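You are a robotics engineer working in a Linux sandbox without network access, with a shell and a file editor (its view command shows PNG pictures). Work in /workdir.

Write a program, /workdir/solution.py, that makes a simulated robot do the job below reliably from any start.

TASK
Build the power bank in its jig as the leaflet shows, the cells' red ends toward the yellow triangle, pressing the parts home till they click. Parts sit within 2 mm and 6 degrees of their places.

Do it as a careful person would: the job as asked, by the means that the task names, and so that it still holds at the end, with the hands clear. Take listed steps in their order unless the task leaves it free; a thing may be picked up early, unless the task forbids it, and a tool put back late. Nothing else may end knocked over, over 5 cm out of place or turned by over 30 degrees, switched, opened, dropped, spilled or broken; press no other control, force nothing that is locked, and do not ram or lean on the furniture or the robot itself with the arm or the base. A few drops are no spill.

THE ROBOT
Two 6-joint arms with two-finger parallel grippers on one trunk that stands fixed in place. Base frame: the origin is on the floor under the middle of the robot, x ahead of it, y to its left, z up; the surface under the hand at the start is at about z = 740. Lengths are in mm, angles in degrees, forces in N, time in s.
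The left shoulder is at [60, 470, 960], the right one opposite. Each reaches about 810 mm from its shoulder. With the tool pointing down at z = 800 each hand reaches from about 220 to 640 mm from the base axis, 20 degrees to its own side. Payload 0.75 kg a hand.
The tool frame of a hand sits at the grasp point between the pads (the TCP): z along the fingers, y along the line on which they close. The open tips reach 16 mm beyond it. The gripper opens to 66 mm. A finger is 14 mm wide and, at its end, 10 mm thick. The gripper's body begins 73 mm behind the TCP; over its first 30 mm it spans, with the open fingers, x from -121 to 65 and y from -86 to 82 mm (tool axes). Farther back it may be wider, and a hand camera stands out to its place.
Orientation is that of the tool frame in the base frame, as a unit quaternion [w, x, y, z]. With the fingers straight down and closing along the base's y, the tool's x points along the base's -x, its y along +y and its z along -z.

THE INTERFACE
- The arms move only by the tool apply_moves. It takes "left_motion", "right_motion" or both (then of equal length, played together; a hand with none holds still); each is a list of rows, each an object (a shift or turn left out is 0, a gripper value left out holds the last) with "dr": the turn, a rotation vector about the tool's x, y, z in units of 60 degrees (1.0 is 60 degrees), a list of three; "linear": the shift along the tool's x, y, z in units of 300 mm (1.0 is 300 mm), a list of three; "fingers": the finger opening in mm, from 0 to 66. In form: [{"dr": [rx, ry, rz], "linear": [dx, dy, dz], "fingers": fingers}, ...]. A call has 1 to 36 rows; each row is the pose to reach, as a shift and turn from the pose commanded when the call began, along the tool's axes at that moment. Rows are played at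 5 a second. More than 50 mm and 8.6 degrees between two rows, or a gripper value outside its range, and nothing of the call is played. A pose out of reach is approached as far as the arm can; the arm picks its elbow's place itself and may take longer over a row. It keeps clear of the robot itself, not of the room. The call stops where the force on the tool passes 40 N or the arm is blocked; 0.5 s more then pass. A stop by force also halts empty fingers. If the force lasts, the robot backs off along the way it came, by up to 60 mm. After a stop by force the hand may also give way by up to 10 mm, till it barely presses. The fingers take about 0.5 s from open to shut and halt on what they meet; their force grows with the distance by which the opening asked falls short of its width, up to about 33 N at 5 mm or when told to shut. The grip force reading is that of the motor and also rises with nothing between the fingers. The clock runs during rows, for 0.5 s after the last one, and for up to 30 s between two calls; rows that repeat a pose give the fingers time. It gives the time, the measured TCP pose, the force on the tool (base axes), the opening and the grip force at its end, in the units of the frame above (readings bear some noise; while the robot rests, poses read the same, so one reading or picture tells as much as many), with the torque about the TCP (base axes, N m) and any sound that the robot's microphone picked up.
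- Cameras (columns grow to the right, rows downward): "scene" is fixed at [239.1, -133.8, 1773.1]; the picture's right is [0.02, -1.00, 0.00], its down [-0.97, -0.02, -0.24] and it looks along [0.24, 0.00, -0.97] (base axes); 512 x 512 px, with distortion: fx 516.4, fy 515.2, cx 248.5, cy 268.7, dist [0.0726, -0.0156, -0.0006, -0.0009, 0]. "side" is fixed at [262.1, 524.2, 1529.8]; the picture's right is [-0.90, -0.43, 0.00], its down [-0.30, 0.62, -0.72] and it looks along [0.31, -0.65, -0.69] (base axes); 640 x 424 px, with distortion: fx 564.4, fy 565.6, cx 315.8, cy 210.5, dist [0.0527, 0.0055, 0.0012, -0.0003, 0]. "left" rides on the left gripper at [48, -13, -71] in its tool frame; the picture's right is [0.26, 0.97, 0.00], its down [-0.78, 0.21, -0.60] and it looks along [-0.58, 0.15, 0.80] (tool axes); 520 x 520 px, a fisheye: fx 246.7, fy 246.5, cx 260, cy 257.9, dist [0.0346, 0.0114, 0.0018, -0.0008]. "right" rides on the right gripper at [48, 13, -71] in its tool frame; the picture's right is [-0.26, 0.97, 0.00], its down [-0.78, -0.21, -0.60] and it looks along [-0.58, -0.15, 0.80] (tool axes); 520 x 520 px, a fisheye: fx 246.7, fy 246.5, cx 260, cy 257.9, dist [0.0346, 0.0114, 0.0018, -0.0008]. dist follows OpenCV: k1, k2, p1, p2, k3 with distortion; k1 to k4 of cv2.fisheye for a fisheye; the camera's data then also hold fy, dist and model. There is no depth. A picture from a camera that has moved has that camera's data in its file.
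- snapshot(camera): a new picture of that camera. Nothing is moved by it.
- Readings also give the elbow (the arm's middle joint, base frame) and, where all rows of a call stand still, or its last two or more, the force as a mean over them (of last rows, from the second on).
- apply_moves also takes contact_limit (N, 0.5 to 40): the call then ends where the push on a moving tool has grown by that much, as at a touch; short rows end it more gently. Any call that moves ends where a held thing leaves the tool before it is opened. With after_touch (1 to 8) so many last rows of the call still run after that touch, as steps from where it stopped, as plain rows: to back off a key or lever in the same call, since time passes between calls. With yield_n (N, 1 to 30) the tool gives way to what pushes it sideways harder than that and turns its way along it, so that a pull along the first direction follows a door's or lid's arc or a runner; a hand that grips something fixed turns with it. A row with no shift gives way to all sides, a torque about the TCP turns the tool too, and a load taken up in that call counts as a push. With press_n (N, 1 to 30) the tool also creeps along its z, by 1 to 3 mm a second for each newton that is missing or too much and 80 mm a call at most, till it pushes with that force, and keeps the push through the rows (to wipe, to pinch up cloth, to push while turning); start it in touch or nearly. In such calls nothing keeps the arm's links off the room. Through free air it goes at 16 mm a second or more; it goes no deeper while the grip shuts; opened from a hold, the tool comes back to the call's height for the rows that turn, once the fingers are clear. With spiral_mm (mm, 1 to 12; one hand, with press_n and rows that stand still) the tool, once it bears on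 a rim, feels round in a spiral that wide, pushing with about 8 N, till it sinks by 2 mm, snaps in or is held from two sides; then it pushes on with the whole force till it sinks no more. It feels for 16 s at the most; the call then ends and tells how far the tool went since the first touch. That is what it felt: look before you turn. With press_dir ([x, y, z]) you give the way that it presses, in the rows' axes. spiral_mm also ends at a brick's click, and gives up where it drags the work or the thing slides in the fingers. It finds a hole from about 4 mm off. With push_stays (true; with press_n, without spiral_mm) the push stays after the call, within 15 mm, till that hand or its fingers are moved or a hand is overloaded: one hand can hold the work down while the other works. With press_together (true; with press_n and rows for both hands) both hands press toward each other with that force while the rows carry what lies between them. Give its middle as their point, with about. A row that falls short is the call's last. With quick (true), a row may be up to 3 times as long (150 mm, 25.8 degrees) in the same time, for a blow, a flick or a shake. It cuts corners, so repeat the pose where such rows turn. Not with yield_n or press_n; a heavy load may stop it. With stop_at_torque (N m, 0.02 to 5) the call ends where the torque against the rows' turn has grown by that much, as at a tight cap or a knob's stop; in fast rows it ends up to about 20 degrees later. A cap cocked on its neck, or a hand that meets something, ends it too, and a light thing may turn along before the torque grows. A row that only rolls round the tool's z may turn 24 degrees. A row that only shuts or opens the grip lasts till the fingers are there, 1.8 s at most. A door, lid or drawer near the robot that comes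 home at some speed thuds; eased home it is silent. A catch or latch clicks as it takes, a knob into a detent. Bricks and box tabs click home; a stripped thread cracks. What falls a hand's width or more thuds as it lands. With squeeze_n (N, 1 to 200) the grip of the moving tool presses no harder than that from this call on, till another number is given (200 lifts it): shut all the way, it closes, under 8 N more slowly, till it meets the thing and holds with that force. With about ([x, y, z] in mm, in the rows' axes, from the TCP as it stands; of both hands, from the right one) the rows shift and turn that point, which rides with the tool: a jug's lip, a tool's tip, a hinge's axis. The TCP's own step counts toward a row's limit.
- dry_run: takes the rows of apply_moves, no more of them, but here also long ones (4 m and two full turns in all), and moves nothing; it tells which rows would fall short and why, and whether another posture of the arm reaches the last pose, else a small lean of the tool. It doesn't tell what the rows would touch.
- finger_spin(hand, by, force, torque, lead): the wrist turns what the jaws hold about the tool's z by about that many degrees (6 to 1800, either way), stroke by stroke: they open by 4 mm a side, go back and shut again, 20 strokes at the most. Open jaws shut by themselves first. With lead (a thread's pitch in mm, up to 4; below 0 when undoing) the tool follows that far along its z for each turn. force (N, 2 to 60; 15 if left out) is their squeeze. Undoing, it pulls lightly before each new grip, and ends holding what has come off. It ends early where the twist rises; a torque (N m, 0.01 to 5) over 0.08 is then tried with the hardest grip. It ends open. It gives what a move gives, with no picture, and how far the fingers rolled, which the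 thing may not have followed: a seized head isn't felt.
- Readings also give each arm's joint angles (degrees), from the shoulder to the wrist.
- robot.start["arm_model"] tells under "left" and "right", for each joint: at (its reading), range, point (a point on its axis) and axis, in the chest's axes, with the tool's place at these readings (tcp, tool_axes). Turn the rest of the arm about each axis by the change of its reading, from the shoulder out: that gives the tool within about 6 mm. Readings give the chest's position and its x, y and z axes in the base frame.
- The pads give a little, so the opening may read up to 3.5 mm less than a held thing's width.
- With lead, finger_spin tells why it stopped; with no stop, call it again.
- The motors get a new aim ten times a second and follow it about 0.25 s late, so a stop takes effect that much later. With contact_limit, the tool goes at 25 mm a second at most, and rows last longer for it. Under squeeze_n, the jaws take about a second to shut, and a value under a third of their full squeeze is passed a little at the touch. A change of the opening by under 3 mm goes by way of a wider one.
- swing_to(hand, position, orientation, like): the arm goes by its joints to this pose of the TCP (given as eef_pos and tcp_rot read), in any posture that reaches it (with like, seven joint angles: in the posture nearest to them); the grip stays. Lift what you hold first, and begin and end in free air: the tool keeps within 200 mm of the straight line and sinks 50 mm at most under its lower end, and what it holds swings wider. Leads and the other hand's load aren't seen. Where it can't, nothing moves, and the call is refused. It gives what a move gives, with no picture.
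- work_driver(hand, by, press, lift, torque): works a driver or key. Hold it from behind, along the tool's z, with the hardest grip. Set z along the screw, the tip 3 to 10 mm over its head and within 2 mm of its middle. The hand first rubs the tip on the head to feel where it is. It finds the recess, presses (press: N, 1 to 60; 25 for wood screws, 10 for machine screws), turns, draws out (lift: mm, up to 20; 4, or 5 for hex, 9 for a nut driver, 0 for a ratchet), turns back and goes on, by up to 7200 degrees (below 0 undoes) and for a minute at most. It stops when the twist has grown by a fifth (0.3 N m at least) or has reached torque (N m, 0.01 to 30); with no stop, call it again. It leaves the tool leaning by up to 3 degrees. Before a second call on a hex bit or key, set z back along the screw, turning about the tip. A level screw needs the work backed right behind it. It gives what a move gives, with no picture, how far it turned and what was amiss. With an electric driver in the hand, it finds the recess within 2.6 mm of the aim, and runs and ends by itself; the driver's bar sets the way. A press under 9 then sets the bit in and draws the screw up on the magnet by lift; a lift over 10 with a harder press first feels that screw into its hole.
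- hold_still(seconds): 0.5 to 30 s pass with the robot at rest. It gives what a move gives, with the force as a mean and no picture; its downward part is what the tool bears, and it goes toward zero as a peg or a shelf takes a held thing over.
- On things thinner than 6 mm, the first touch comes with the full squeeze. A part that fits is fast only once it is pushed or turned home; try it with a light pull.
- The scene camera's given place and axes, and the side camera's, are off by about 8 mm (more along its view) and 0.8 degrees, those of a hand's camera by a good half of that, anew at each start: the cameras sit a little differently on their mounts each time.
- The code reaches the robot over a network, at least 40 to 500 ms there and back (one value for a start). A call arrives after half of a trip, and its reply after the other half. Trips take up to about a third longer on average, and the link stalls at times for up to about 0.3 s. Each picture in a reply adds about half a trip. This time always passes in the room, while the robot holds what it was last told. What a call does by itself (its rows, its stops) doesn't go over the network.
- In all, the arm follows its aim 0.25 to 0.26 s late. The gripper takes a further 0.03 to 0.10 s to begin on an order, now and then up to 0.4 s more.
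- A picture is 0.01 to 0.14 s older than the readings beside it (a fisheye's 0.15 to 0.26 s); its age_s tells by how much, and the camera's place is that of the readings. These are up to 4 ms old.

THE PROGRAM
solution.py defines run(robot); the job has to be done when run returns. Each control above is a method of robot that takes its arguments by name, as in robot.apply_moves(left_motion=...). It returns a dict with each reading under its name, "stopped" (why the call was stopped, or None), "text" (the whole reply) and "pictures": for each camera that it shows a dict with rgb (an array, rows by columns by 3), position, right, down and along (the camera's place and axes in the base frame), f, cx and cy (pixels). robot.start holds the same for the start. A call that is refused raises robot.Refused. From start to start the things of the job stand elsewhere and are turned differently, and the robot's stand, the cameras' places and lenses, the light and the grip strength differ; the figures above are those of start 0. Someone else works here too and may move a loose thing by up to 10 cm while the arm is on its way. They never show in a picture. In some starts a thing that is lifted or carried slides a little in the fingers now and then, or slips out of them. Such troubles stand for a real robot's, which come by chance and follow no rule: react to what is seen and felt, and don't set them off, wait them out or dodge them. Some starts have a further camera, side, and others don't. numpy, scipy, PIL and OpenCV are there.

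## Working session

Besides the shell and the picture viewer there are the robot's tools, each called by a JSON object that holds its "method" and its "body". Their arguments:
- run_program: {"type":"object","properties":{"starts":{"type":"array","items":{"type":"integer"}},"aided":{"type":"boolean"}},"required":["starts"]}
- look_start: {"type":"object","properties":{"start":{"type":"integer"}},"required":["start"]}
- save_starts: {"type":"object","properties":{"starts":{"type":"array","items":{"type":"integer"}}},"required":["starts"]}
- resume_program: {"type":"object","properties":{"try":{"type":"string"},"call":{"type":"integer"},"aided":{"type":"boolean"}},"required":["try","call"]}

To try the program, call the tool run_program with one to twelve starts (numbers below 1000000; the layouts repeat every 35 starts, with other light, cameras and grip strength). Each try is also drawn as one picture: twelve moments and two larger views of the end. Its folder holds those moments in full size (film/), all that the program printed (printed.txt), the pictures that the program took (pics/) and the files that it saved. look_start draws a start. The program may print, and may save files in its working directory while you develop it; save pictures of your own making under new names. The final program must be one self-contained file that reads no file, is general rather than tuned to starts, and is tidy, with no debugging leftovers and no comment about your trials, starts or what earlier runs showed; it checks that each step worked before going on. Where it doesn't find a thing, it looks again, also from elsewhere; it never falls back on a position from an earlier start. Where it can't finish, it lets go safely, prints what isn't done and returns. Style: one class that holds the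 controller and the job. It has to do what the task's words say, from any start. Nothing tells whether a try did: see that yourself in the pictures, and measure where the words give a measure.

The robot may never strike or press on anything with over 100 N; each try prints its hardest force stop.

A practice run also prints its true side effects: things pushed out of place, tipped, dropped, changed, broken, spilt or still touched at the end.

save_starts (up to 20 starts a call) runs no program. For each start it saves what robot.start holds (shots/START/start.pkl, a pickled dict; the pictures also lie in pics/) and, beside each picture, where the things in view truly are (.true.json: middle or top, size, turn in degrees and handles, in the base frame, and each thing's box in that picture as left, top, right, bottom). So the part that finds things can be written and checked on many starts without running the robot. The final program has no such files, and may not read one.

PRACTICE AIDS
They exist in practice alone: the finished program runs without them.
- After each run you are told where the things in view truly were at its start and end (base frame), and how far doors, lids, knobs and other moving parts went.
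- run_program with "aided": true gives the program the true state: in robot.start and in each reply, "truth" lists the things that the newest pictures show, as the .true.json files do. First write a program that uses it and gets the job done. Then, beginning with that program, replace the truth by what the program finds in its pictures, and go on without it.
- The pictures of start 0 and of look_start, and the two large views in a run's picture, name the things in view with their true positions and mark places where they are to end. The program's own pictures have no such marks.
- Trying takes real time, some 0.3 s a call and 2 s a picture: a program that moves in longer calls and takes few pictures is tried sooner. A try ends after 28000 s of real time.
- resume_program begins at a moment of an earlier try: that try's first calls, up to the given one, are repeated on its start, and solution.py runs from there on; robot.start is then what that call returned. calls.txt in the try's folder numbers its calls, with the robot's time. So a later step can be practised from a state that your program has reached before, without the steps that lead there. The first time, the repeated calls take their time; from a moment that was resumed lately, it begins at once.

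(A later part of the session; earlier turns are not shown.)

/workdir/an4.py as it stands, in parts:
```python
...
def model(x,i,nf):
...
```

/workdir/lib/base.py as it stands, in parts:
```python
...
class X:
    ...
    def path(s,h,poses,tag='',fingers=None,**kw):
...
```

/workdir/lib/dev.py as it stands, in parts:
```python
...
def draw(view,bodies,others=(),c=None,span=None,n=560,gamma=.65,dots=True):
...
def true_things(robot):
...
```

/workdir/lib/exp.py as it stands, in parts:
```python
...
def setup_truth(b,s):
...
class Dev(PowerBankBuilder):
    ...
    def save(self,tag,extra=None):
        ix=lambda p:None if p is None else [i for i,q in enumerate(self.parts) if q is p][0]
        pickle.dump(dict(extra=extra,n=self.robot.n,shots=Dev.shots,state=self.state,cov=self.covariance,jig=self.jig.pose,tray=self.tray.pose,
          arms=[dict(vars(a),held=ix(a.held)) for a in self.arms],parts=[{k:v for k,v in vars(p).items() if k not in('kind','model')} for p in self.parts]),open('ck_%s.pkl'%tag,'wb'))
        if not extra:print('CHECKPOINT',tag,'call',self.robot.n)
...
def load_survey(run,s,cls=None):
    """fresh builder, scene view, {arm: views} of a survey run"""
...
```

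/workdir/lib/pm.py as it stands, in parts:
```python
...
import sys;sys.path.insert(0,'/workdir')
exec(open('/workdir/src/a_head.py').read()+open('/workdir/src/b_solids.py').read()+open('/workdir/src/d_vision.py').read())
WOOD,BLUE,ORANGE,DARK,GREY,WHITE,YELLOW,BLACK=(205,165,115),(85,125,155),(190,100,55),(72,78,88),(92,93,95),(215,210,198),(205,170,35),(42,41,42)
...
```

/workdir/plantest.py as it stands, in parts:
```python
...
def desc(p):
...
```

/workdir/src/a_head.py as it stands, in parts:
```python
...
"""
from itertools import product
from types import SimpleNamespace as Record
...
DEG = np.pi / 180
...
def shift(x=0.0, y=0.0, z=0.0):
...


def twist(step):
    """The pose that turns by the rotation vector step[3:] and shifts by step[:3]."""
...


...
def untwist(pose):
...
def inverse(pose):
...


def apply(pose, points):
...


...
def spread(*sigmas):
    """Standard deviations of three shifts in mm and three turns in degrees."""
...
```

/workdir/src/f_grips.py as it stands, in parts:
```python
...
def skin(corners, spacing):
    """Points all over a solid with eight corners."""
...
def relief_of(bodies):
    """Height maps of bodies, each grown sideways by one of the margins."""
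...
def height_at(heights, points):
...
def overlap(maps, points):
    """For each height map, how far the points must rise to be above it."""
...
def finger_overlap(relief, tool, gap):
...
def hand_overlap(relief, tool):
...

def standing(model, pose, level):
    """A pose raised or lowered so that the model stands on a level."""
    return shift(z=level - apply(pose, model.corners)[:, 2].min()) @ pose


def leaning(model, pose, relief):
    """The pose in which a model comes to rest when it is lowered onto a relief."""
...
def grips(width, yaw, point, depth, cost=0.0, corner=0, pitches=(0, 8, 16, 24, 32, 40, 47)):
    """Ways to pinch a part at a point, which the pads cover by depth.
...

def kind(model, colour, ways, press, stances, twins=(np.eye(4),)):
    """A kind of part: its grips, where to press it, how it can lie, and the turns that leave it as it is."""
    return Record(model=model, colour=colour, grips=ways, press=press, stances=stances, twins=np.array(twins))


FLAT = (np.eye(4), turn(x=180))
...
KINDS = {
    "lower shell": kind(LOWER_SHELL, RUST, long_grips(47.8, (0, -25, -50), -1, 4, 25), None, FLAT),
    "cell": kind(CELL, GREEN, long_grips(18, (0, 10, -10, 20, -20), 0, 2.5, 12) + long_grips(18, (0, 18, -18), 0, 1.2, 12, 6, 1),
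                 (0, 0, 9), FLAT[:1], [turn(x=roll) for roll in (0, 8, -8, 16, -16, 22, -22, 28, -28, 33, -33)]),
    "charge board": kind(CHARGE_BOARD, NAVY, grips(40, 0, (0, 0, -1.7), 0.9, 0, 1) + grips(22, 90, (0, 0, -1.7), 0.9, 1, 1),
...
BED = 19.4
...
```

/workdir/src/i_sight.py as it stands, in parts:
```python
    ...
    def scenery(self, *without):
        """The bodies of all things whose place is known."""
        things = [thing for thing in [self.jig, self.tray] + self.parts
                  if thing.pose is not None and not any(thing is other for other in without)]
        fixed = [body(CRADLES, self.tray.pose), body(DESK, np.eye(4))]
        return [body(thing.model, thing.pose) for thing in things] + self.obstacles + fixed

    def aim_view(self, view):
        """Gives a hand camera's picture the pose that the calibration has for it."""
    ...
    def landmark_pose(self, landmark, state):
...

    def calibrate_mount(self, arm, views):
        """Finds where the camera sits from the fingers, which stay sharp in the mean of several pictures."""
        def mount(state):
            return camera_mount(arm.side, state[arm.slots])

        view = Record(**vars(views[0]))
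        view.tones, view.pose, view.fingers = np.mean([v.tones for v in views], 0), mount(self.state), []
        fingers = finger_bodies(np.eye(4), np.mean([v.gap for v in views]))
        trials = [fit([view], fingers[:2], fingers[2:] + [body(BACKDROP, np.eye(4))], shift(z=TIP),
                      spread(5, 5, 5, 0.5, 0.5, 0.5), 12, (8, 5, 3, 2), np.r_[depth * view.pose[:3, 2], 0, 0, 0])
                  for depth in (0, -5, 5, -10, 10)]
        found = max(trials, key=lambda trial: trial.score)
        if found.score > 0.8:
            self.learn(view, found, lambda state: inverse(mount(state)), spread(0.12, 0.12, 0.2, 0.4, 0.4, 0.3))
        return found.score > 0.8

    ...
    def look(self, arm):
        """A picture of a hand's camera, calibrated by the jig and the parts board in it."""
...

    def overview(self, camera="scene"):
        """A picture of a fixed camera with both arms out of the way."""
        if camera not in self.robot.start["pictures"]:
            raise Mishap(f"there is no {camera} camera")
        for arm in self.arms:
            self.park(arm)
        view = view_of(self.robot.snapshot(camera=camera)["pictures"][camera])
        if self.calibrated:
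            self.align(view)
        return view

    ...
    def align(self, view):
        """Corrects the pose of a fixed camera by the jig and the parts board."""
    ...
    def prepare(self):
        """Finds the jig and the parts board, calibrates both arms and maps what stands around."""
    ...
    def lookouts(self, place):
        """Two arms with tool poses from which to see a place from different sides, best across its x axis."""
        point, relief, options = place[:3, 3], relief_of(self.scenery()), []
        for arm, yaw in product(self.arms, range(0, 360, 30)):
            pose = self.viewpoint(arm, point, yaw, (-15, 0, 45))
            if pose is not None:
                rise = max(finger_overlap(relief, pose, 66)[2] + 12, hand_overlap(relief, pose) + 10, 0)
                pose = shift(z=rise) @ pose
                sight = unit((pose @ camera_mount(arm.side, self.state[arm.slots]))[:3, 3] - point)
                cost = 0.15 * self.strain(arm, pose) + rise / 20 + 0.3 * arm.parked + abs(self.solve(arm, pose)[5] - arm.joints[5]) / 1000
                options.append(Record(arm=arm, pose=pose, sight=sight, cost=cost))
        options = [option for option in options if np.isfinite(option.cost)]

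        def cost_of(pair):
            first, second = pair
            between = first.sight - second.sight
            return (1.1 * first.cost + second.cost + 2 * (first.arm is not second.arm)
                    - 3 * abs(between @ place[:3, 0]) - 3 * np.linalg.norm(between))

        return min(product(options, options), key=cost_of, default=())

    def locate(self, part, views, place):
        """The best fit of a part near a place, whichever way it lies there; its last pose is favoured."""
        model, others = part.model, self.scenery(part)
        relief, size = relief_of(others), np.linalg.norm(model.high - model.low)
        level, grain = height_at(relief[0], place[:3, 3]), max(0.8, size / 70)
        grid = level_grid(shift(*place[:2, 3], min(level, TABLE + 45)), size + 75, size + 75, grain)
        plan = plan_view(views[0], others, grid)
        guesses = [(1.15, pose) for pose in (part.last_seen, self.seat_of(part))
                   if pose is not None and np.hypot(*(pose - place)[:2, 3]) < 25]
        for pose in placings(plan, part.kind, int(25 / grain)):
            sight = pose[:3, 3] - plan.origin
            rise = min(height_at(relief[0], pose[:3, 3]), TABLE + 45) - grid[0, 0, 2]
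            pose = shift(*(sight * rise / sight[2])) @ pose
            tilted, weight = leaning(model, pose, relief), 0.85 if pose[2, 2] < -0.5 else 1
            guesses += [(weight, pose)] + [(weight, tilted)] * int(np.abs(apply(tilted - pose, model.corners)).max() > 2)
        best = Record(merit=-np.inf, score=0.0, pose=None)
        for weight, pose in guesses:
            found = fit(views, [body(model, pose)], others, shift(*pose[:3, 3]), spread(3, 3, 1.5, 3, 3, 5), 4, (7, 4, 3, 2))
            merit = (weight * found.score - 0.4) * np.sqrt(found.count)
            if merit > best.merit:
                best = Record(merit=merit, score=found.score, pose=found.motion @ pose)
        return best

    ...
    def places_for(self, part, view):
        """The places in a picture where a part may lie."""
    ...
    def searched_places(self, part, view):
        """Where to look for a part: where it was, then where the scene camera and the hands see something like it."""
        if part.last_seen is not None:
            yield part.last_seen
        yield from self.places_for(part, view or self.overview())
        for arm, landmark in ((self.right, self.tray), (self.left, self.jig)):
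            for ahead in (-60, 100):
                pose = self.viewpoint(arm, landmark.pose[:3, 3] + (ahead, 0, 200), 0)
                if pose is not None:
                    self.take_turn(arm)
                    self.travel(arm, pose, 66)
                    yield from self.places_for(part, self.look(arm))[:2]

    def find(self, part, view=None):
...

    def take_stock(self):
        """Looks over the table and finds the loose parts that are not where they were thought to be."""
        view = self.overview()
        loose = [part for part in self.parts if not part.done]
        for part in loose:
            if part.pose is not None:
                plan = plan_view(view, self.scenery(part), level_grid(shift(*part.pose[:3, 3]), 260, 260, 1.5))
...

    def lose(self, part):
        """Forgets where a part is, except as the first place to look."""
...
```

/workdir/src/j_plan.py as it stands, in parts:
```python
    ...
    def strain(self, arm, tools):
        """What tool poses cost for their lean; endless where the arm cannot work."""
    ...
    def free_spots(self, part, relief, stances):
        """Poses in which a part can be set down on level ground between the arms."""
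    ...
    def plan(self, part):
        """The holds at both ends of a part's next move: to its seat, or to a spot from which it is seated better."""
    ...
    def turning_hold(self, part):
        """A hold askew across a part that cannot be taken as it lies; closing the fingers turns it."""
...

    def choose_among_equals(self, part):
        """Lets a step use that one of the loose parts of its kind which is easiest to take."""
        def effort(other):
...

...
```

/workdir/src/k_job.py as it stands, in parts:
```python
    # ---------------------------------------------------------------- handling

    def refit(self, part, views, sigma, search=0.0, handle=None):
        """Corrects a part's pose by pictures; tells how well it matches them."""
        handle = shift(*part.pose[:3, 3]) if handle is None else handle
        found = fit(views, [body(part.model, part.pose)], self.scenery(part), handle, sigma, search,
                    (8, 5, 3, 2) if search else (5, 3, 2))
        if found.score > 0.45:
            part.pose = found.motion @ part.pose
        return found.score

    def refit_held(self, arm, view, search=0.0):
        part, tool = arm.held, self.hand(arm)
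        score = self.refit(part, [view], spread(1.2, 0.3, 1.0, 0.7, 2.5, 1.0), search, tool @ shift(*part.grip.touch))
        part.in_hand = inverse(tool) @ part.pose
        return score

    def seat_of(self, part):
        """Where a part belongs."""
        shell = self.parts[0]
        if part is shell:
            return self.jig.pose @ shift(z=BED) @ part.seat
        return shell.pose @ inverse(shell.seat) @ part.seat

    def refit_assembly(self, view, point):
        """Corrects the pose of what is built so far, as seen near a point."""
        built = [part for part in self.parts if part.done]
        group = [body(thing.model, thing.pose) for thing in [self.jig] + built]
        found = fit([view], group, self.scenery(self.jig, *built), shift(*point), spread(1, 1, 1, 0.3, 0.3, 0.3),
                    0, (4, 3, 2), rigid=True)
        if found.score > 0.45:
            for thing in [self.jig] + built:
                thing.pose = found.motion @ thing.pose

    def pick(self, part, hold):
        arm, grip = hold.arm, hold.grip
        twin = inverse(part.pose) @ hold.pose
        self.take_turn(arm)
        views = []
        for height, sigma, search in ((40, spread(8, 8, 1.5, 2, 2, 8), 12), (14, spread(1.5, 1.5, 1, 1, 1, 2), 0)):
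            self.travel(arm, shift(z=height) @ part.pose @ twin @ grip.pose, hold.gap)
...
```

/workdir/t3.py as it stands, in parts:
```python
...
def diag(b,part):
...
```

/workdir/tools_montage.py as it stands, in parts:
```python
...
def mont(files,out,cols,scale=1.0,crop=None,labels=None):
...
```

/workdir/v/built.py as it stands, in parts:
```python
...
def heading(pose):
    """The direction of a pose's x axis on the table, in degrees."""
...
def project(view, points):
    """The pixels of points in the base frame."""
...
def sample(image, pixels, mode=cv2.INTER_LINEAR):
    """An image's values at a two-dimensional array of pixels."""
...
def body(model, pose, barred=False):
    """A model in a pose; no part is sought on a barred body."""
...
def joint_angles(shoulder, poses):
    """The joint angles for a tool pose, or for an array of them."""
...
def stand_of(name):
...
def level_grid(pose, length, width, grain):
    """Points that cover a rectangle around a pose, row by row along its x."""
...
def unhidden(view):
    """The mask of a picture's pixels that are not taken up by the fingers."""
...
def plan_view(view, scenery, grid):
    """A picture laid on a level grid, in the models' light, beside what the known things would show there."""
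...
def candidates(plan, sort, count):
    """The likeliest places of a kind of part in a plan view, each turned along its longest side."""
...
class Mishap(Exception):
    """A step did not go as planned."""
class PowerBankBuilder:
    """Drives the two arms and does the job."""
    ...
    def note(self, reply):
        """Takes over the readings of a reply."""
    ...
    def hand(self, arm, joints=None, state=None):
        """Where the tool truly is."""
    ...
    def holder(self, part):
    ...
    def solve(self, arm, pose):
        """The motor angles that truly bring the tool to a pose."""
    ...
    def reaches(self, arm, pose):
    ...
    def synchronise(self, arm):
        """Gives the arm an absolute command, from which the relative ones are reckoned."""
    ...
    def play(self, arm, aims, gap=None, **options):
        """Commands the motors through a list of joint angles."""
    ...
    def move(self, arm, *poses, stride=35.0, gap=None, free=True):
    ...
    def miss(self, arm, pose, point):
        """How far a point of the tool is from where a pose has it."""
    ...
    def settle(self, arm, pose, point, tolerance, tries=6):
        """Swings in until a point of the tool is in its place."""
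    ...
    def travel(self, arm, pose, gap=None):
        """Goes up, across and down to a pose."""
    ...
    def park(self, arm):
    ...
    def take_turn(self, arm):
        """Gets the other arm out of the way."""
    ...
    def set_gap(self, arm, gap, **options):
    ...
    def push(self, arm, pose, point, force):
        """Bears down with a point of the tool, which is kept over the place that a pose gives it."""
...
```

View /workdir/v/a.png

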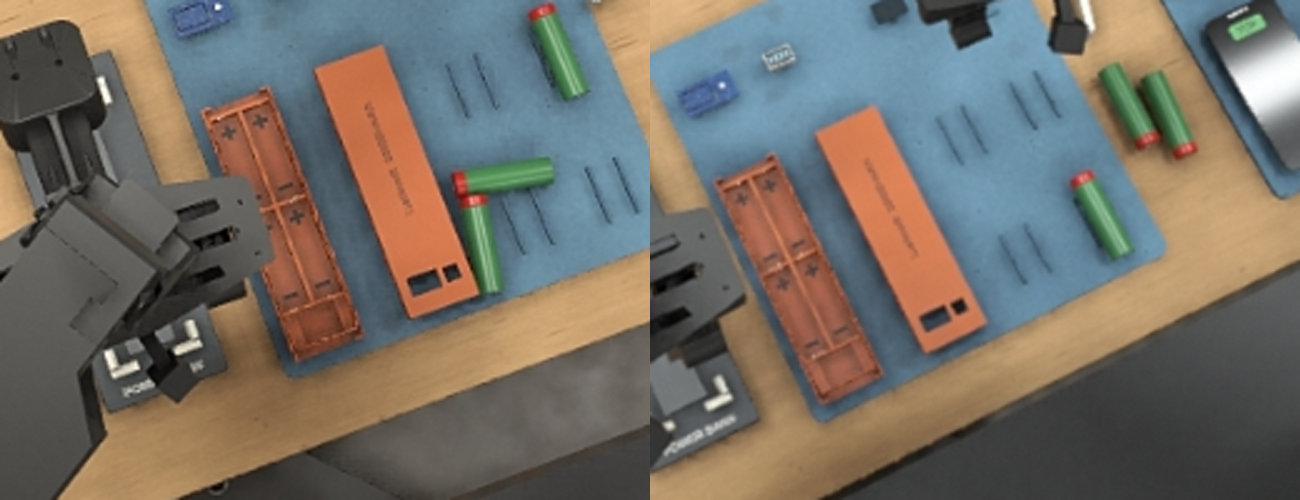

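```bash
cd /workdir && python3 - <<'EOF'
def sub(path, old, new, count=1):
    s=open(path).read(); assert old in s, (path, old[:60]); open(path,'w').write(s.replace(old,new,count))
s=open('src/j_plan.py').read()
a=s.index('    def choose_among_equals')
s=s[:a]+'''    def effort(self, part, pose, relief):
        """The least cost of taking a part in a pose."""
        poses, least = pose @ part.kind.twins, np.inf
        for arm, grip in product(self.arms, part.kind.grips):
            if grip.cost < least:
                hold = self.hold(arm, grip, poses, self.strain(arm, poses @ grip.pose), relief, False)
                least = min(least, grip.cost + hold.cost)
        return least

    def choose_among_equals(self, part):
        """Lets a step use that one of the loose parts of its kind which is easiest to take."""
        equals = [other for other in self.parts if other.kind is part.kind and not other.done and other.pose is not None]
        if len(equals) > 1:
            other = min(equals, key=lambda one: self.effort(one, one.pose, relief_of(self.scenery(one))))
            part.pose, other.pose, part.last_seen, other.last_seen = other.pose, part.pose, other.last_seen, part.last_seen

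    def fingertip(self, ways, pose, relief):
        """Of some ways to touch a part in a pose with shut fingers, the best one and the arm for it."""
        tools = pose @ [way.pose for way in ways]
        clutter = np.array([np.clip(finger_overlap(relief, tool, 0) + 0.3, 0, 1) @ (60, 12, 2)
                            + 1000 * (hand_overlap(relief, tool) > 0) for tool in tools])
        costs = np.array([self.strain(arm, tools) + clutter + 2 * arm.parked
                          + np.abs(self.solve(arm, tools)[:, 5] - arm.joints[5]) / 200 for arm in self.arms])
        side, index = np.unravel_index(costs.argmin(), costs.shape)
        return Record(cost=costs.min(), arm=self.arms[side], pose=tools[index], touch=ways[index].touch)

'''
open('src/j_plan.py','w').write(s)
sub('src/i_sight.py',"guesses = [(1.15, pose) for","guesses = [(3, pose) for")
sub('src/i_sight.py',"tilted, weight = leaning(model, pose, relief), 0.85 if pose[2, 2] < -0.5 else 1","tilted, bonus = leaning(model, pose, relief), -4 * (pose[2, 2] < -0.5)")
sub('src/i_sight.py',"[(weight, pose)] + [(weight, tilted)]","[(bonus, pose)] + [(bonus, tilted)]")
sub('src/i_sight.py',"for weight, pose in guesses","for bonus, pose in guesses")
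sub('src/i_sight.py',"merit = (weight * found.score - 0.4) * np.sqrt(found.count)\n            if merit > best.merit:","merit = (found.score - 0.3) * found.count + bonus\n            if found.count and merit > best.merit:")
sub('src/f_grips.py','''def standing(''','''def apart(sort, first, second):
    """How far the corners of a kind of part lie apart in two poses, on the level and in height."""
    corners = apply(first, sort.model.corners)
    gaps = np.array([np.abs(apply(second @ twin, sort.model.corners) - corners) for twin in sort.twins])
    gaps = gaps[(gaps ** 2).sum((1, 2)).argmin()]
    return np.hypot(gaps[:, 0], gaps[:, 1]).max(), gaps[:, 2].max()


def standing(''')
open('src/k_job.py','w').write('''    # ---------------------------------------------------------------- handling

    def refit(self, part, views, sigma, search=0.0):
        """Corrects a part's pose by pictures; tells how well it matches them."""
        found = fit(views, [body(part.model, part.pose)], self.scenery(part), shift(*part.pose[:3, 3]), sigma, search,
                    (8, 5, 3, 2) if search else (5, 3, 2))
        if found.score > POOR_MATCH:
            part.pose = found.motion @ part.pose
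        return found.score

    def track(self, part, views, sigma, search=0.0):
        """Makes sure that a loose part lies about where it is thought to."""
        part.last_seen = part.pose
        for view in views:
            self.aim_view(view)
        score = self.refit(part, views, sigma, search)
        if score < GOOD_MATCH:
            found = self.locate(part, views, part.pose)
            if found.score > max(score + 0.08, POOR_MATCH):
                part.pose = found.pose
            elif score < POOR_MATCH:
                self.lose(part)
                raise Mishap(f"the {part.name} is not where it was")

    def refit_held(self, arm, view):
        """Corrects the place of a part in the fingers; tells whether it has slid far from its grip."""
        part, tool = arm.held, self.hand(arm)
        group, others, handle = [body(part.model, part.pose)], self.scenery(part), tool @ shift(*part.grip.touch)
        best = fit([view], group, others, handle, spread(1.2, 0.3, 1.0, 0.7, 2.5, 1.0), 0, (5, 3, 2))
        if best.score < GOOD_MATCH:
            starts = np.vstack([np.diag(spread(4, 0, 3, 0, 10, 0))[[0, 2, 4]] * sign for sign in (1, -1, 2, -2)])
            trials = [fit([view], group, others, handle, spread(6, 0.4, 4, 1.5, 15, 3), 0, (7, 4, 3, 2), start) for start in starts]
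            other = max(trials, key=lambda trial: (trial.score - 0.3) * trial.count)
            best = other if other.score > best.score + 0.12 else best
        if best.score > POOR_MATCH:
            part.pose = best.motion @ part.pose
            part.in_hand = inverse(tool) @ part.pose
        slide = untwist(shift(*-part.grip.touch) @ part.in_hand @ part.grip.pose @ shift(*part.grip.touch))
        slid = np.linalg.norm(slide[:3]) > 3 or np.linalg.norm(slide[3:]) > 7 * DEG
        if slid:
            part.grip = Record(**dict(vars(part.grip), pose=inverse(part.in_hand)))
        return slid

    def seat_of(self, part):
        """Where a part belongs."""
        shell = self.parts[0]
        if part is shell or not shell.done:
            return self.jig.pose @ shift(z=BED) @ part.seat
        return shell.pose @ inverse(shell.seat) @ part.seat

    def refit_assembly(self, view, point):
        """Corrects the pose of the jig, as seen near a point, and that of what is built so far in it."""
        built = [part for part in self.parts if part.done]
        for things, sigma in (([self.jig] + built, spread(1, 1, 1, 0.3, 0.3, 0.3)), (built, spread(0.2, 0.2, 0.01, 0.01, 0.01, 0.1))):
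            if things:
                found = fit([view], [body(thing.model, thing.pose) for thing in things], self.scenery(*things), shift(*point),
                            sigma, 0, (4, 3, 2), rigid=things is not built)
                for thing in things:
                    thing.pose = found.motion @ thing.pose if found.score > POOR_MATCH else thing.pose

    def close_on(self, part, hold):
        """Brings the fingers around a part and shuts them; does nothing more if the part has moved."""
        arm, grip = hold.arm, hold.grip
        twin, planned, views = inverse(part.pose) @ hold.pose, part.pose, []
        self.take_turn(arm)
        for height, gap, sigma, search in ((40, max(hold.gap, 50), spread(4, 4, 1, 2, 2, 5), 6),
                                           (14, hold.gap, spread(1.5, 1.5, 0.7, 1, 1, 2), 0)):
            self.travel(arm, shift(z=height) @ part.pose @ twin @ grip.pose, gap)
            views.append(self.look(arm))
            self.track(part, views, sigma, search)
            if max(apart(part.kind, part.pose, planned)) > 7:
                return False
            twin = min(part.kind.twins @ twin, key=lambda turned: np.abs((part.pose @ turned - hold.pose)[:3, :3]).sum())
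        part.pose = part.pose @ twin
        self.settle(arm, part.pose @ grip.pose, grip.touch, 0.7)
        self.set_gap(arm, 0, squeeze_n=15)
        return True

    def pick(self, part, hold):
        """Takes a part and lifts it; tells whether it is held as planned."""
        arm, grip = hold.arm, hold.grip
        if not self.close_on(part, hold):
            return False
        if abs(arm.gap - grip.width + 0.8) > 2.5:
            self.set_gap(arm, hold.gap)
            self.lose(part)
            raise Mishap(f"the fingers missed the {part.name}")
        contact = shift(*grip.touch)
        slip = untwist(inverse(self.hand(arm) @ contact) @ part.pose @ grip.pose @ contact) * (1, 0, 1, 0, 1, 0)
        arm.held, part.grip = part, grip
        part.in_hand = contact @ twist(slip) @ inverse(grip.pose @ contact)
        self.move(arm, shift(z=25) @ self.hand(arm), stride=6)
        return not self.refit_held(arm, self.look(arm))

    def release(self, arm, gap):
        """Opens the fingers a little, draws them up and opens them wide."""
        if arm.held:
            arm.held.pose, arm.held = self.hand(arm) @ arm.held.in_hand, None
        self.set_gap(arm, gap)
        self.move(arm, shift(z=28) @ self.hand(arm), stride=5)
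        self.set_gap(arm, 60)

    def set_down(self, part, hold):
        arm, tilted = hold.arm, abs(part.pose[2, 2] - hold.place[2, 2]) > 0.5
        self.travel(arm, shift(z=14) @ hold.pose @ inverse(part.in_hand))
        if self.refit_held(arm, self.look(arm)):
            return
        goal = hold.pose @ inverse(part.in_hand)
        self.move(arm, shift(z=5) @ goal, stride=2)
        self.move(arm, shift(z=-1.2) @ goal, stride=1, free=False)
        self.release(arm, hold.gap)
        part.pose = shift(*(part.pose - hold.pose)[:2, 3]) @ hold.place
        self.track(part, [self.look(arm)], spread(3, 3, 0.5, 1, 1, 5), 5)
        if tilted:
            self.lose(part)

    def insert(self, part, hold):
        arm, touch = hold.arm, hold.grip.touch
        twin = inverse(self.seat_of(part)) @ hold.pose
        foot = apply(self.seat_of(part), skin(part.model.corners, 2))
        entry = max(overlap(relief_of(self.scenery(part))[1:2], foot)[0] + 1.5, hold.rise)

        def goal(height):
            return shift(z=height) @ self.seat_of(part) @ twin @ inverse(part.in_hand)

        for height in (entry + 14, entry + 3):
            self.travel(arm, goal(height))
            view = self.look(arm)
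            if self.refit_held(arm, view):
                return
            self.refit_assembly(view, self.seat_of(part)[:3, 3])
        self.settle(arm, goal(entry), touch, 0.45)
        self.move(arm, goal(hold.rise - 0.5), stride=0.8, free=False)
        self.release(arm, hold.gap)
        view = self.look(arm)
        self.refit_assembly(view, self.seat_of(part)[:3, 3])
        part.pose = shift(z=part.kind.rest) @ self.seat_of(part)
        self.track(part, [view], spread(1, 1, 1.5, 3, 3, 2))

    def roll_free(self, part):
        """Rolls a cell away from what it lies against, under the fingertips; tells whether there was a way."""
        relief, options = relief_of(self.scenery(part)), []
        for side in (1, -1):
            ways = [way for x in (0, 10, -10) for way in grips(0, 90, (x, -5 * side, 9), 0, pitches=(0,))]
            rolled = part.pose @ shift(y=10 * side)
            if overlap(relief[:1], apply(rolled, skin(box(-30, 30, -4, 4, -8, 0), 2)))[0] < 1:
                touch = self.fingertip(ways, part.pose, relief)
                options.append((touch.cost + self.effort(part, rolled, relief), touch, 20 * side * part.pose[:3, 1]))
        cost, touch, stroke = min(options, key=lambda option: option[0], default=(np.inf, None, None))
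        if cost > 100:
            return False
        self.reach_down(touch, -2)
        self.move(touch.arm, shift(*stroke) @ shift(z=-2) @ touch.pose, stride=1.5, free=False)
        self.release(touch.arm, 0)
        self.lose(part)
        return True

    def carry(self, part):
        """Makes the next move with a part: to its seat, to a better spot, or only so that it can be taken."""
        holds = self.plan(part)
        if not holds and self.holder(part):
            self.put_aside(self.holder(part))
        elif not holds:
            if part.model is not CELL or not self.roll_free(part):
                hold = self.turning_hold(part)
                if self.close_on(part, hold):
                    self.release(hold.arm, hold.gap)
                    self.lose(part)
        elif self.holder(part) or self.pick(part, holds[0]):
            (self.insert if holds[1].seating else self.set_down)(part, holds[1])

    def put_aside(self, arm):
        """Lowers a held part onto free ground, turned as it is, and lets it go."""
        part = arm.held
        relief = relief_of(self.scenery(part))
        for spot in self.free_spots(part, relief, FLAT[:1]):
            pose = standing(part.model, shift(*(spot - part.pose)[:2, 3]) @ part.pose, height_at(relief[0], spot[:3, 3]))
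            tool = pose @ inverse(part.in_hand)
            tool = shift(z=max(finger_overlap(relief, tool, arm.gap)[1], hand_overlap(relief, tool), 0)) @ tool
            if self.reaches(arm, tool):
                self.travel(arm, shift(z=10) @ tool)
                self.move(arm, tool, stride=2, free=False)
                break
        self.release(arm, min(arm.gap + 8, 66))
        self.lose(part)

    def reach_down(self, touch, height):
        """Brings shut fingers straight down to a height over the pose of a touch."""
        self.take_turn(touch.arm)
        self.travel(touch.arm, shift(z=height + 15) @ touch.pose, 0)
        self.settle(touch.arm, shift(z=height + 5) @ touch.pose, touch.touch, 0.8)
        self.move(touch.arm, shift(z=height) @ touch.pose, stride=1, free=False)

    def press(self, part):
        """Presses on a part that lies in its seat, harder and harder, till it clicks."""
        ways = [way for yaw in (0, 45, 90, 135) for way in grips(0, yaw, part.kind.press, 0, corner=1)]
        seat, clicks = self.seat_of(part), self.clicks
        touch = self.fingertip(ways, seat, relief_of(self.scenery(part)))
        if np.isinf(touch.cost):
            raise Mishap(f"the {part.name} cannot be pressed")
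        self.reach_down(touch, np.clip((part.pose - seat)[2, 3], part.kind.rest, 12) - 1)
        for force in (4, 8, 12, 16, 20, 24, 28, 32):
            if self.clicks > clicks or self.miss(touch.arm, touch.pose, touch.touch)[2] < -8:
                break
            self.push(touch.arm, touch.pose, touch.touch, force)
        self.move(touch.arm, shift(z=28) @ touch.pose, stride=5)

''')
open('src/l_run.py','w').write('''    # ----------------------------------------------------------------- the job

    def recover(self):
        """Draws the hands up after a mishap and notes what they no longer hold."""
        for arm in self.arms:
            if arm.held and arm.gap < arm.held.grip.width - 3.5:
                arm.held.pose = self.hand(arm) @ arm.held.in_hand
                self.lose(arm.held)
                arm.held = None
            if not arm.parked:
                with suppress(Mishap):
                    self.play(arm, [joint_angles(arm.shoulder, self.above(arm, arm.command))])
                self.synchronise(arm)

    def lies_in_seat(self, part):
        aside, above = apart(part.kind, part.pose, self.seat_of(part))
        return not self.holder(part) and (aside < 4 and above < 12 if part.kind.press else aside < 2 and above < 2)

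    def build_in(self, part):
        """Brings a part to its seat and presses it home, whatever happens on the way."""
        clicks, presses, trouble = self.clicks, 0, "it does not go home"
        self.choose_among_equals(part)
        for _ in range(14):
            try:
                if part.pose is None:
                    self.find(part)
                if not self.lies_in_seat(part) or presses == 2:
                    presses = 0
                    self.carry(part)
                elif not part.kind.press:
                    part.pose = self.bedded(part)
                    return
                elif self.clicks == clicks:
                    presses += 1
                    self.press(part)
                    self.lose(part)
            except Mishap as mishap:
                trouble = mishap
                self.recover()
            if self.clicks > clicks and not self.holder(part):
                part.pose = self.seat_of(part)
                return
        raise Mishap(f"the {part.name} is not built in: {trouble}")

    def bedded(self, shell):
        """The pose of the lower shell, taken to lie flat in the jig."""
        seat = self.seat_of(shell)
        return seat @ twist(untwist(inverse(seat) @ shell.pose) * (1, 1, 0, 0, 0, 1))

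    def finish(self):
        """Lets go of whatever is held and takes the hands away."""
        self.recover()
        for arm in self.arms:
            with suppress(Mishap):
                if arm.held:
                    self.put_aside(arm)
            with suppress(Mishap):
                self.park(arm)

    def run(self):
        try:
            self.prepare()
            for part in self.parts:
                self.lose(part)
            self.take_stock()
            for part in self.parts:
                self.build_in(part)
                part.done = True
        except (Mishap, self.robot.Refused) as mishap:
            print(f"Stopped: {mishap}.")
        self.finish()
        missing = [part.name for part in self.parts if not part.done]
        print("Not built in: " + ", ".join(missing) + "." if missing else "The power bank is built.")


def run(robot):
    PowerBankBuilder(robot).run()
''')
sub('src/a_head.py','from itertools','from contextlib import suppress\nfrom itertools')
sub('src/f_grips.py','''twins=(np.eye(4),)):
    """A kind of part: its grips, where to press it, how it can lie, and the turns that leave it as it is."""
    return Record(model=model, colour=colour, grips=ways, press=press, stances=stances, twins=np.array(twins))''','''twins=(np.eye(4),), rest=1.0):
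    """A kind of part: its grips, where to press it, how it can lie, the turns that leave it as it is,
    and how far above its seat it lies till it is pressed."""
    return Record(model=model, colour=colour, grips=ways, press=press, stances=stances, twins=np.array(twins), rest=rest)''')
sub('src/f_grips.py',"-1, 4, 25), None, FLAT)","-1, 4, 25), None, FLAT, rest=0)")
sub('src/f_grips.py',"28, -28, 33, -33)]),","28, -28, 33, -33)], 7),")
EOF
./py -c "from lib.dev import *"
```

```text
(no output)
```

```bash
cd /workdir && python3 - <<'EOF'
def sub(path, old, new, count=1):
    s=open(path).read(); assert old in s, (path, old[:60]); open(path,'w').write(s.replace(old,new,count))
s=open('src/i_sight.py').read()
a=s.index('    def take_stock'); b=s.index('    def lose(')
s=s[:a]+'''    def still_there(self, part, view):
        plan = plan_view(view, self.scenery(part), level_grid(shift(*part.pose[:3, 3]), 260, 260, 1.5))
        return any(np.hypot(*(spot.pose - part.pose)[:2, 3]) < 8 for spot in candidates(plan, part.kind, 6))

    def take_stock(self):
        """Looks over the table and finds the loose parts that have not been seen yet or have moved, large ones first."""
        view = self.overview()
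        for part in sorted(self.parts, key=lambda part: -np.prod(part.model.high - part.model.low)):
            if not part.done and (part.pose is None or part.last_seen is None or not self.still_there(part, view)):
                self.lose(part)
                self.find(part, view)

'''+s[b:]
open('src/i_sight.py','w').write(s)
sub('src/i_sight.py','''        yield from self.places_for(part, view or self.overview())
''','''        if view is not None:
            yield from self.places_for(part, view)
        yield from self.places_for(part, self.overview())
''')
sub('src/i_sight.py',"point, relief, options = place[:3, 3], relief_of(self.scenery()), []","point, options = place[:3, 3], []\n        relief = [np.maximum(heights, TABLE + 24) for heights in relief_of(self.scenery())]")
sub('src/i_sight.py',"hand_overlap(relief, pose) + 10, 0)","hand_overlap(relief, pose) + 5, 0)")
sub('src/l_run.py','''            for part in self.parts:
                self.lose(part)
''','')
sub('src/l_run.py','''        clicks, presses, trouble = self.clicks, 0, "it does not go home"
        self.choose_among_equals(part)
        for _ in range(14):
            try:
                if part.pose is None:
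''','''        clicks, presses, mishaps, trouble = self.clicks, 0, 0, "it does not go home"
        self.choose_among_equals(part)
        for _ in range(14):
            try:
                if mishaps >= 2 and not self.holder(part):
                    mishaps = 0
                    self.take_stock()
                if part.pose is None:
''')
sub('src/l_run.py',"                trouble = mishap\n","                mishaps, trouble = mishaps + 1, mishap\n")
EOF
cat > lib/trace.py <<'EOF'
# traced builder for development runs: everything goes to log.txt
from lib.dev import *
import lib.dev as D, traceback, resource
from plantest import desc
LOG=open('log.txt','w',buffering=1)
_fit=D.fit
def spy_fit(views,group,others,handle,sigma,*a,**k):
    f=_fit(views,group,others,handle,sigma,*a,**k);f.views,f.group,f.others=views,group,others;D.LAST=f;return f
D.fit=spy_fit
class Quiet(Spy):
    clock=0
    def __getattr__(s,k):
        f=getattr(s.r,k)
        def g(**kw):
            r=f(**kw);s.n+=1;s.last=r;s.clock=r.get('clock',s.clock)
            if r.get('truth') is not None:s.truth=r['truth']
            if r.get('stopped') or r.get('heard'):print('      [%d] %s %s'%(s.n,r.get('stopped') or '',r.get('heard') or ''),file=LOG)
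            return r
        return g
def pose_txt(p):return 'None' if p is None else '(%.1f %.1f %.1f h%.1f up%.2f)'%(*p[:3,3],heading(p),p[2,2])
class Traced(PowerBankBuilder):
    shots=0;keep=True
    def log(s,*a):print('%4d %5.0f'%(s.robot.n,s.robot.clock),*a,file=LOG)
    def picture(s,views,part,pose,tag):
        Traced.shots+=1
        try:
            ims=[draw(v,[body(part.model,pose)],s.scenery(part),n=300) for v in views[-2:]]
            cv2.imwrite('f%03d_%s.jpg'%(Traced.shots,tag),np.hstack(ims))
        except Exception as e:s.log('draw',e)
        return '#%d'%Traced.shots
    def true(s,part):
        T=[t for t in (true_things(s.robot) or []) if t['name']==TRUE_NAME.get(part.name,part.name)] if s.robot.truth else []
        p=part.pose if part.pose is not None else part.last_seen
        if not T:return ''
        t=min(T,key=lambda t:np.linalg.norm(t['centre']-p[:3,3])) if p is not None else T[0]
        return 'TRUE(%g %g %g h%g t%g)'%(*t['centre'],(t['yaw']+270)%360-180,t['tilt'])
    def snapshot(s,arm):
        v=super().snapshot(arm)
        if s.keep:p=s.robot.last['pictures'][arm.name];s.save('snap%04d'%s.robot.n,dict(arm=arm.name,pic=dict(p,rgb=cv2.imencode('.png',p['rgb'])[1])))
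        return v
    def save(s,tag,extra=None):
        ix=lambda p:None if p is None else [i for i,q in enumerate(s.parts) if q is p][0]
        pickle.dump(dict(extra=extra,n=s.robot.n,shots=Traced.shots,state=s.state,cov=s.covariance,jig=s.jig.pose,tray=s.tray.pose,obstacles=s.obstacles,clicks=s.clicks,
          arms=[dict(vars(a),held=ix(a.held)) for a in s.arms],parts=[{k:v for k,v in vars(p).items() if k not in('kind','model')} for p in s.parts]),open('ck_%s.pkl'%tag,'wb'))
    def load(s,path):
        d=pickle.load(open(path,'rb'));s.robot.n=d['n'];Traced.shots=d['shots'];s.state,s.covariance=d['state'],d['cov'];s.jig.pose,s.tray.pose=d['jig'],d['tray']
        s.obstacles,s.calibrated,s.clicks=d['obstacles'],True,d['clicks']
        s.parts=[Record(**p,kind=KINDS[p['name']],model=KINDS[p['name']].model) for p in d['parts']]
        for a,v in zip(s.arms,d['arms']):vars(a).update(v);a.held=None if v['held'] is None else s.parts[v['held']]
        return d['extra']
    def overview(s,camera='scene'):
        v=super().overview(camera);s.log('overview',camera)
        if s.keep:s.save('over%04d'%s.robot.n,s.robot.last['pictures'][camera])
        return v
    def calibrate(s,arm,*a):r=super().calibrate(arm,*a);s.log('calibrate',arm.name,r,s.state[arm.slots]);return r
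    def map_obstacles(s,v):super().map_obstacles(v);s.log('obstacles',pose_txt(s.jig.pose),pose_txt(s.tray.pose),*['%s-%s'%(o.model.low[:2].round(),o.model.high[:2].round()) for o in s.obstacles])
    def locate(s,part,views,place):
        t=time.process_time();r=super().locate(part,views,place);keep=part.pose;part.pose=r.pose
        s.log('  locate',part.name,'at',place[:2,3].round(),'%.2f m%.0f'%(r.score,r.merit),pose_txt(r.pose),s.true(part),s.picture(views,part,r.pose,'loc') if r.pose is not None else '','%.1fs'%(time.process_time()-t));part.pose=keep;return r
    def refit(s,part,views,*a,**k):
        r=super().refit(part,views,*a,**k);f=D.LAST
        s.log('  refit',part.name,'%.2f %d'%(r,f.count),six(twist(f.step)),pose_txt(part.pose),s.true(part),s.picture(views,part,f.motion@f.group[0].pose,'fit'));return r
    def refit_held(s,arm,view):
        part=arm.held;before=part.in_hand;r=super().refit_held(arm,view);f=D.LAST;c=shift(*part.grip.touch)
        s.log('  held','%.2f %d'%(f.score,f.count),'gap %.1f'%arm.gap,six(inverse(c)@part.in_hand@inverse(before)@c),'SLID'*int(r),pose_txt(part.pose),s.true(part),s.picture([view],part,part.pose,'held'));return r
    def refit_assembly(s,view,point):
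        a=s.seat_of(s.parts[0]),s.parts[0].pose;super().refit_assembly(view,point);f=D.LAST
        s.log('  asm','%.2f %d'%(f.score,f.count),'jig',six(inverse(a[0])@s.seat_of(s.parts[0])),'shell in jig',six(inverse(s.seat_of(s.parts[0]))@s.parts[0].pose)[[0,1,5]] if s.parts[0].done else '')
    def settle(s,arm,pose,point,*a,**k):
        n=s.robot.n;r=super().settle(arm,pose,point,*a,**k);s.log('  settle',r,s.robot.n-n,s.miss(arm,pose,point));return r
    def plan(s,part):
        t=time.process_time();r=super().plan(part);s.log(' plan',part.name,desc(r),'%.1fs'%(time.process_time()-t));return r
    def push(s,arm,pose,point,force):super().push(arm,pose,point,force);s.log('  push',arm.name,force,s.miss(arm,pose,point),arm.force)
    def release(s,arm,gap):
        if arm.held:s.log('  release',pose_txt(s.hand(arm)@arm.held.in_hand),'seat',pose_txt(s.seat_of(arm.held)),'gap %.1f'%arm.gap,arm.force)
        super().release(arm,gap)
    def roll_free(s,part):r=super().roll_free(part);s.log(' roll_free',r);return r
    def turning_hold(s,part):r=super().turning_hold(part);s.log(' turning',r.cost,r.grip.width);return r
    def put_aside(s,arm):s.log(' put_aside');super().put_aside(arm)
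    def recover(s):
        e=sys.exc_info()[1];s.log('RECOVER',e);super().recover()
    def build_in(s,part):
        if part.done:return
        i=[q is part for q in s.parts].index(True);s.save('step%02d'%i);s.log('STEP',i,part.name,'cpu %.0f mem %d'%(time.process_time(),resource.getrusage(0).ru_maxrss/1024))
        super().build_in(part);s.log('DONE',part.name,s.true(part))
def go(robot,cls=Traced,resume=None):
    robot=Quiet(robot);b=cls(robot)
    if resume:
        b.load(resume);b.note(robot.start)
        b.prepare=lambda:[b.synchronise(a) for a in b.arms]
        if 'step' in resume:
            ts=b.take_stock
            def once():b.take_stock=ts
            b.take_stock=once
    try:b.run()
    except Exception:traceback.print_exc(file=LOG);print('CRASH',traceback.format_exc()[-400:])
    b.log('END cpu %.0f'%time.process_time())
EOF
cat > solution.py <<'EOF'
import sys; sys.path.insert(0,'/workdir')
from lib.trace import *
def run(robot): go(robot)
EOF
cat > t2.py <<'EOF'
from lib.exp import *
ims=[]
for s in map(int,sys.argv[2:]):
    b,sv,V=load_survey(sys.argv[1],s,PowerBankBuilder);t=Dev(b.robot);setup_truth(t,s);t0=time.time()
    b.state,b.covariance=pickle.load(open('/workdir/runs/%s_start%d/cal2.pkl'%(sys.argv[1],s),'rb'))
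    for l in(b.jig,b.tray):l.pose=b.landmark_pose(l,b.state)
    for p in b.parts:
        if p.name in STANDS:p.pose=b.tray.pose@stand_of(p.name)
    W=b.tray.pose@inverse(t.tray.pose)
    sc=b.align(sv);c=b.tray.pose[:3,3]
    wide=plan_view(sv,b.scenery(),level_grid(shift(c[0]+130,c[1],TABLE+2),580,1100,2));b.map_obstacles(sv)
    im=np.ascontiguousarray(np.clip(wide.seen,0,255).astype(np.uint8)[...,::-1]);g0=wide.grid[0,0]
    px=lambda p:tuple(int(x) for x in ((np.array(p[:2])-g0[:2])/2)[::-1])
    for o in b.obstacles:
        for so in o.model.solids:cv2.polylines(im,[cv2.convexHull(np.array([px(p) for p in so]))],True,(0,0,255))
    out=[];VV=V['left']+V['right']
    for v in VV:b.aim_view(v)
    for p in sorted(b.parts,key=lambda part: -np.prod(part.model.high - part.model.low)):
        T=[W@q.pose for q in t.parts if q.name==p.name and q.pose is not None];b.lose(p);pl=b.places_for(p,sv)
        hit=[i for i,k in enumerate(pl) if any(np.hypot(*(k-u)[:2,3])<15 for u in T)]
        out.append('%s:%s'%(p.name[:3],hit[0] if hit else 'X'))
        if not hit:p.pose=p.last_seen;continue
        k=pl[hit[0]];u=min(T,key=lambda u:np.hypot(*(k-u)[:2,3]))
        vs=sorted([v for v in VV if sample(unhidden(v),project(v,u[None,:3,3])[None],cv2.INTER_NEAREST)[0,0]],key=lambda v:np.linalg.norm((v.pose-u)[:3,3]))[:2]
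        p.pose=u
        if vs:
            r=b.locate(p,vs,k)
            if r.pose is not None:
                e=(r.pose-u)[:3,3];out[-1]+='[%.2f d%d e%.0f y%.0f u%.1f]'%(r.score,np.linalg.norm((vs[0].pose-u)[:3,3]),np.linalg.norm(e),(heading(r.pose)-heading(u)+180)%360-180,r.pose[2,2])
        cv2.circle(im,px(k[:3,3]),8,(0,255,0))
    print(s,' '.join(out),'%.0fs'%(time.time()-t0),flush=True);ims.append(im[::-1,::-1])
mont(ims,'/workdir/v/a%s.png'%sys.argv[2],3,labels=sys.argv[2:])
EOF
(timeout 570 ./py t2.py 022 0 1 2 3 4 5 > v/p1.txt 2>&1 &) ; timeout 570 ./py t2.py 022 6 7 8 9 10 11 > v/p2.txt 2>&1; sleep 10; cat v/p1.txt v/p2.txt
```

```text
0 low:0[0.75 d186 e1 y0 u1.0] upp:0[0.95 d200 e1 y-0 u1.0] cel:0[0.86 d275 e1 y-3 u1.0] cel:0[0.76 d160 e1 y-0 u1.0] cel:0[0.68 d180 e1 y-1 u1.0] cel:0[0.82 d201 e1 y0 u1.0] por:X cha:X tor:X ind:X win:X but:2[0.86 d266 e5 y100 u-0.0] 53s
1 low:0[0.65 d185 e1 y-0 u1.0] upp:0[0.97 d234 e0 y0 u1.0] cel:0[0.61 d282 e1 y-1 u1.0] cel:0[0.73 d271 e3 y0 u1.0] cel:0[0.76 d166 e1 y-0 u1.0] cel:0[0.73 d247 e1 y0 u1.0] por:0[0.86 d203 e2 y0 u1.0] cha:X tor:0[0.77 d154 e2 y1 u1.0] ind:X win:X but:0[0.82 d215 e1 y177 u1.0] 65s
2 low:0[0.80 d186 e1 y-0 u1.0] upp:0[0.98 d244 e0 y0 u1.0] cel:0[0.77 d349 e0 y0 u1.0] cel:0[0.83 d163 e0 y-0 u1.0] cel:0[0.73 d158 e0 y0 u1.0] cel:0[0.84 d247 e0 y-0 u1.0] por:0[0.84 d176 e1 y-1 u1.0] cha:X tor:X ind:X win:X but:X 58s
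3 low:0[0.88 d171 e0 y-0 u1.0] upp:0[0.96 d205 e1 y-0 u1.0] cel:0[0.67 d307 e1 y-0 u1.0] cel:0[0.18 d197 e17 y-8 u1.0] cel:0[0.77 d151 e1 y0 u1.0] cel:0[0.89 d247 e1 y-1 u1.0] por:0[0.94 d278 e1 y0 u1.0] cha:2[0.56 d211 e0 y0 u1.0] tor:0[0.83 d308 e4 y-7 u1.0] ind:X win:0[0.87 d170 e2 y1 u1.0] but:0[0.97 d194 e1 y-41 u1.0] 64s
4 low:0[0.60 d183 e1 y0 u1.0] upp:0[0.93 d204 e0 y-0 u1.0] cel:0[0.72 d254 e1 y0 u1.0] cel:0[0.79 d179 e1 y-0 u1.0] cel:0[0.73 d165 e1 y-0 u1.0] cel:0[0.73 d182 e1 y-0 u1.0] por:0[0.75 d154 e1 y0 u1.0] cha:0[0.58 d214 e0 y-0 u1.0] tor:0[0.89 d176 e1 y-172 u-0.1] ind:X win:1[0.86 d165 e2 y0 u1.0] but:0[0.89 d167 e0 y-62 u1.0] 59s
5 low:0[0.67 d233 e2 y0 u1.0] upp:0[0.92 d201 e1 y0 u1.0] cel:0[0.81 d283 e2 y0 u1.0] cel:0[0.80 d194 e1 y-1 u1.0] cel:0[0.70 d175 e1 y-180 u1.0] cel:0[0.65 d145 e1 y0 u1.0] por:0[0.83 d197 e1 y-1 u1.0] cha:X tor:0[0.81 d176 e1 y0 u1.0] ind:X win:0[0.93 d166 e1 y0 u1.0] but:0[0.80 d259 e5 y10 u-0.0] 53s
6 low:0[0.82 d184 e0 y0 u1.0] upp:0[0.97 d212 e0 y0 u1.0] cel:0[0.78 d292 e1 y-0 u1.0] cel:0[0.75 d169 e1 y0 u1.0] cel:0[0.78 d173 e0 y1 u1.0] cel:0[0.88 d175 e1 y-0 u1.0] por:0[0.88 d217 e0 y-0 u1.0] cha:1[0.64 d210 e0 y-0 u1.0] tor:1[0.75 d170 e1 y0 u1.0] ind:X win:1[0.90 d173 e1 y0 u1.0] but:0[0.92 d159 e0 y-85 u1.0] 69s
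7 low:0[0.63 d188 e2 y0 u1.0] upp:0[0.93 d202 e3 y0 u1.0] cel:0[0.75 d264 e2 y-0 u1.0] cel:0[0.69 d193 e2 y0 u1.0] cel:0[0.73 d156 e1 y0 u1.0] cel:0[0.83 d264 e1 y0 u1.0] por:0[0.62 d251 e1 y-0 u1.0] cha:0[0.58 d213 e0 y0 u1.0] tor:0[0.74 d313 e1 y-1 u1.0] ind:X win:0[0.78 d169 e1 y0 u1.0] but:0[0.96 d196 e2 y-137 u1.0] 72s
8 low:0[0.75 d183 e1 y0 u1.0] upp:0[0.96 d203 e0 y-0 u1.0] cel:0[0.88 d282 e1 y-1 u1.0] cel:0[0.77 d158 e1 y-1 u1.0] cel:0[0.56 d192 e1 y1 u1.0] cel:0[0.76 d161 e1 y-1 u1.0] por:0[0.87 d258 e1 y2 u1.0] cha:X tor:0[0.76 d168 e1 y0 u1.0] ind:X win:0[0.69 d165 e2 y0 u1.0] but:0[0.85 d247 e5 y96 u-0.0] 64s
9 low:0[0.78 d188 e1 y0 u1.0] upp:0[0.94 d246 e1 y-0 u1.0] cel:0[0.62 d179 e1 y179 u1.0] cel:0[0.74 d313 e1 y-1 u1.0] cel:0[0.60 d267 e1 y-0 u1.0] cel:0[0.63 d184 e0 y0 u1.0] por:0[0.90 d196 e1 y-1 u1.0] cha:X tor:2[0.91 d462 e1 y-0 u1.0] ind:X win:X but:0[0.89 d192 e0 y10 u1.0] 58s
10 low:0[0.78 d189 e1 y-0 u1.0] upp:0[0.93 d206 e0 y-0 u1.0] cel:0[0.82 d225 e1 y0 u1.0] cel:0[0.76 d188 e1 y1 u1.0] cel:0[0.80 d261 e1 y1 u1.0] cel:0[0.85 d164 e0 y0 u1.0] por:0[0.93 d173 e1 y-0 u1.0] cha:2[0.63 d212 e1 y0 u1.0] tor:0[0.85 d180 e1 y-0 u1.0] ind:X win:X but:0[0.93 d176 e1 y-54 u1.0] 53s
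11 low:0[0.71 d158 e2 y-0 u0.9] upp:0[0.94 d205 e1 y0 u1.0] cel:0[0.81 d153 e1 y1 u1.0] cel:0[0.76 d201 e1 y0 u1.0] cel:0[0.78 d178 e1 y-0 u1.0] cel:0[0.78 d173 e0 y0 u1.0] por:0[0.59 d266 e2 y1 u1.0] cha:X tor:0[0.84 d155 e0 y1 u1.0] ind:X win:X but:0[0.98 d178 e1 y-29 u1.0] 42s
```

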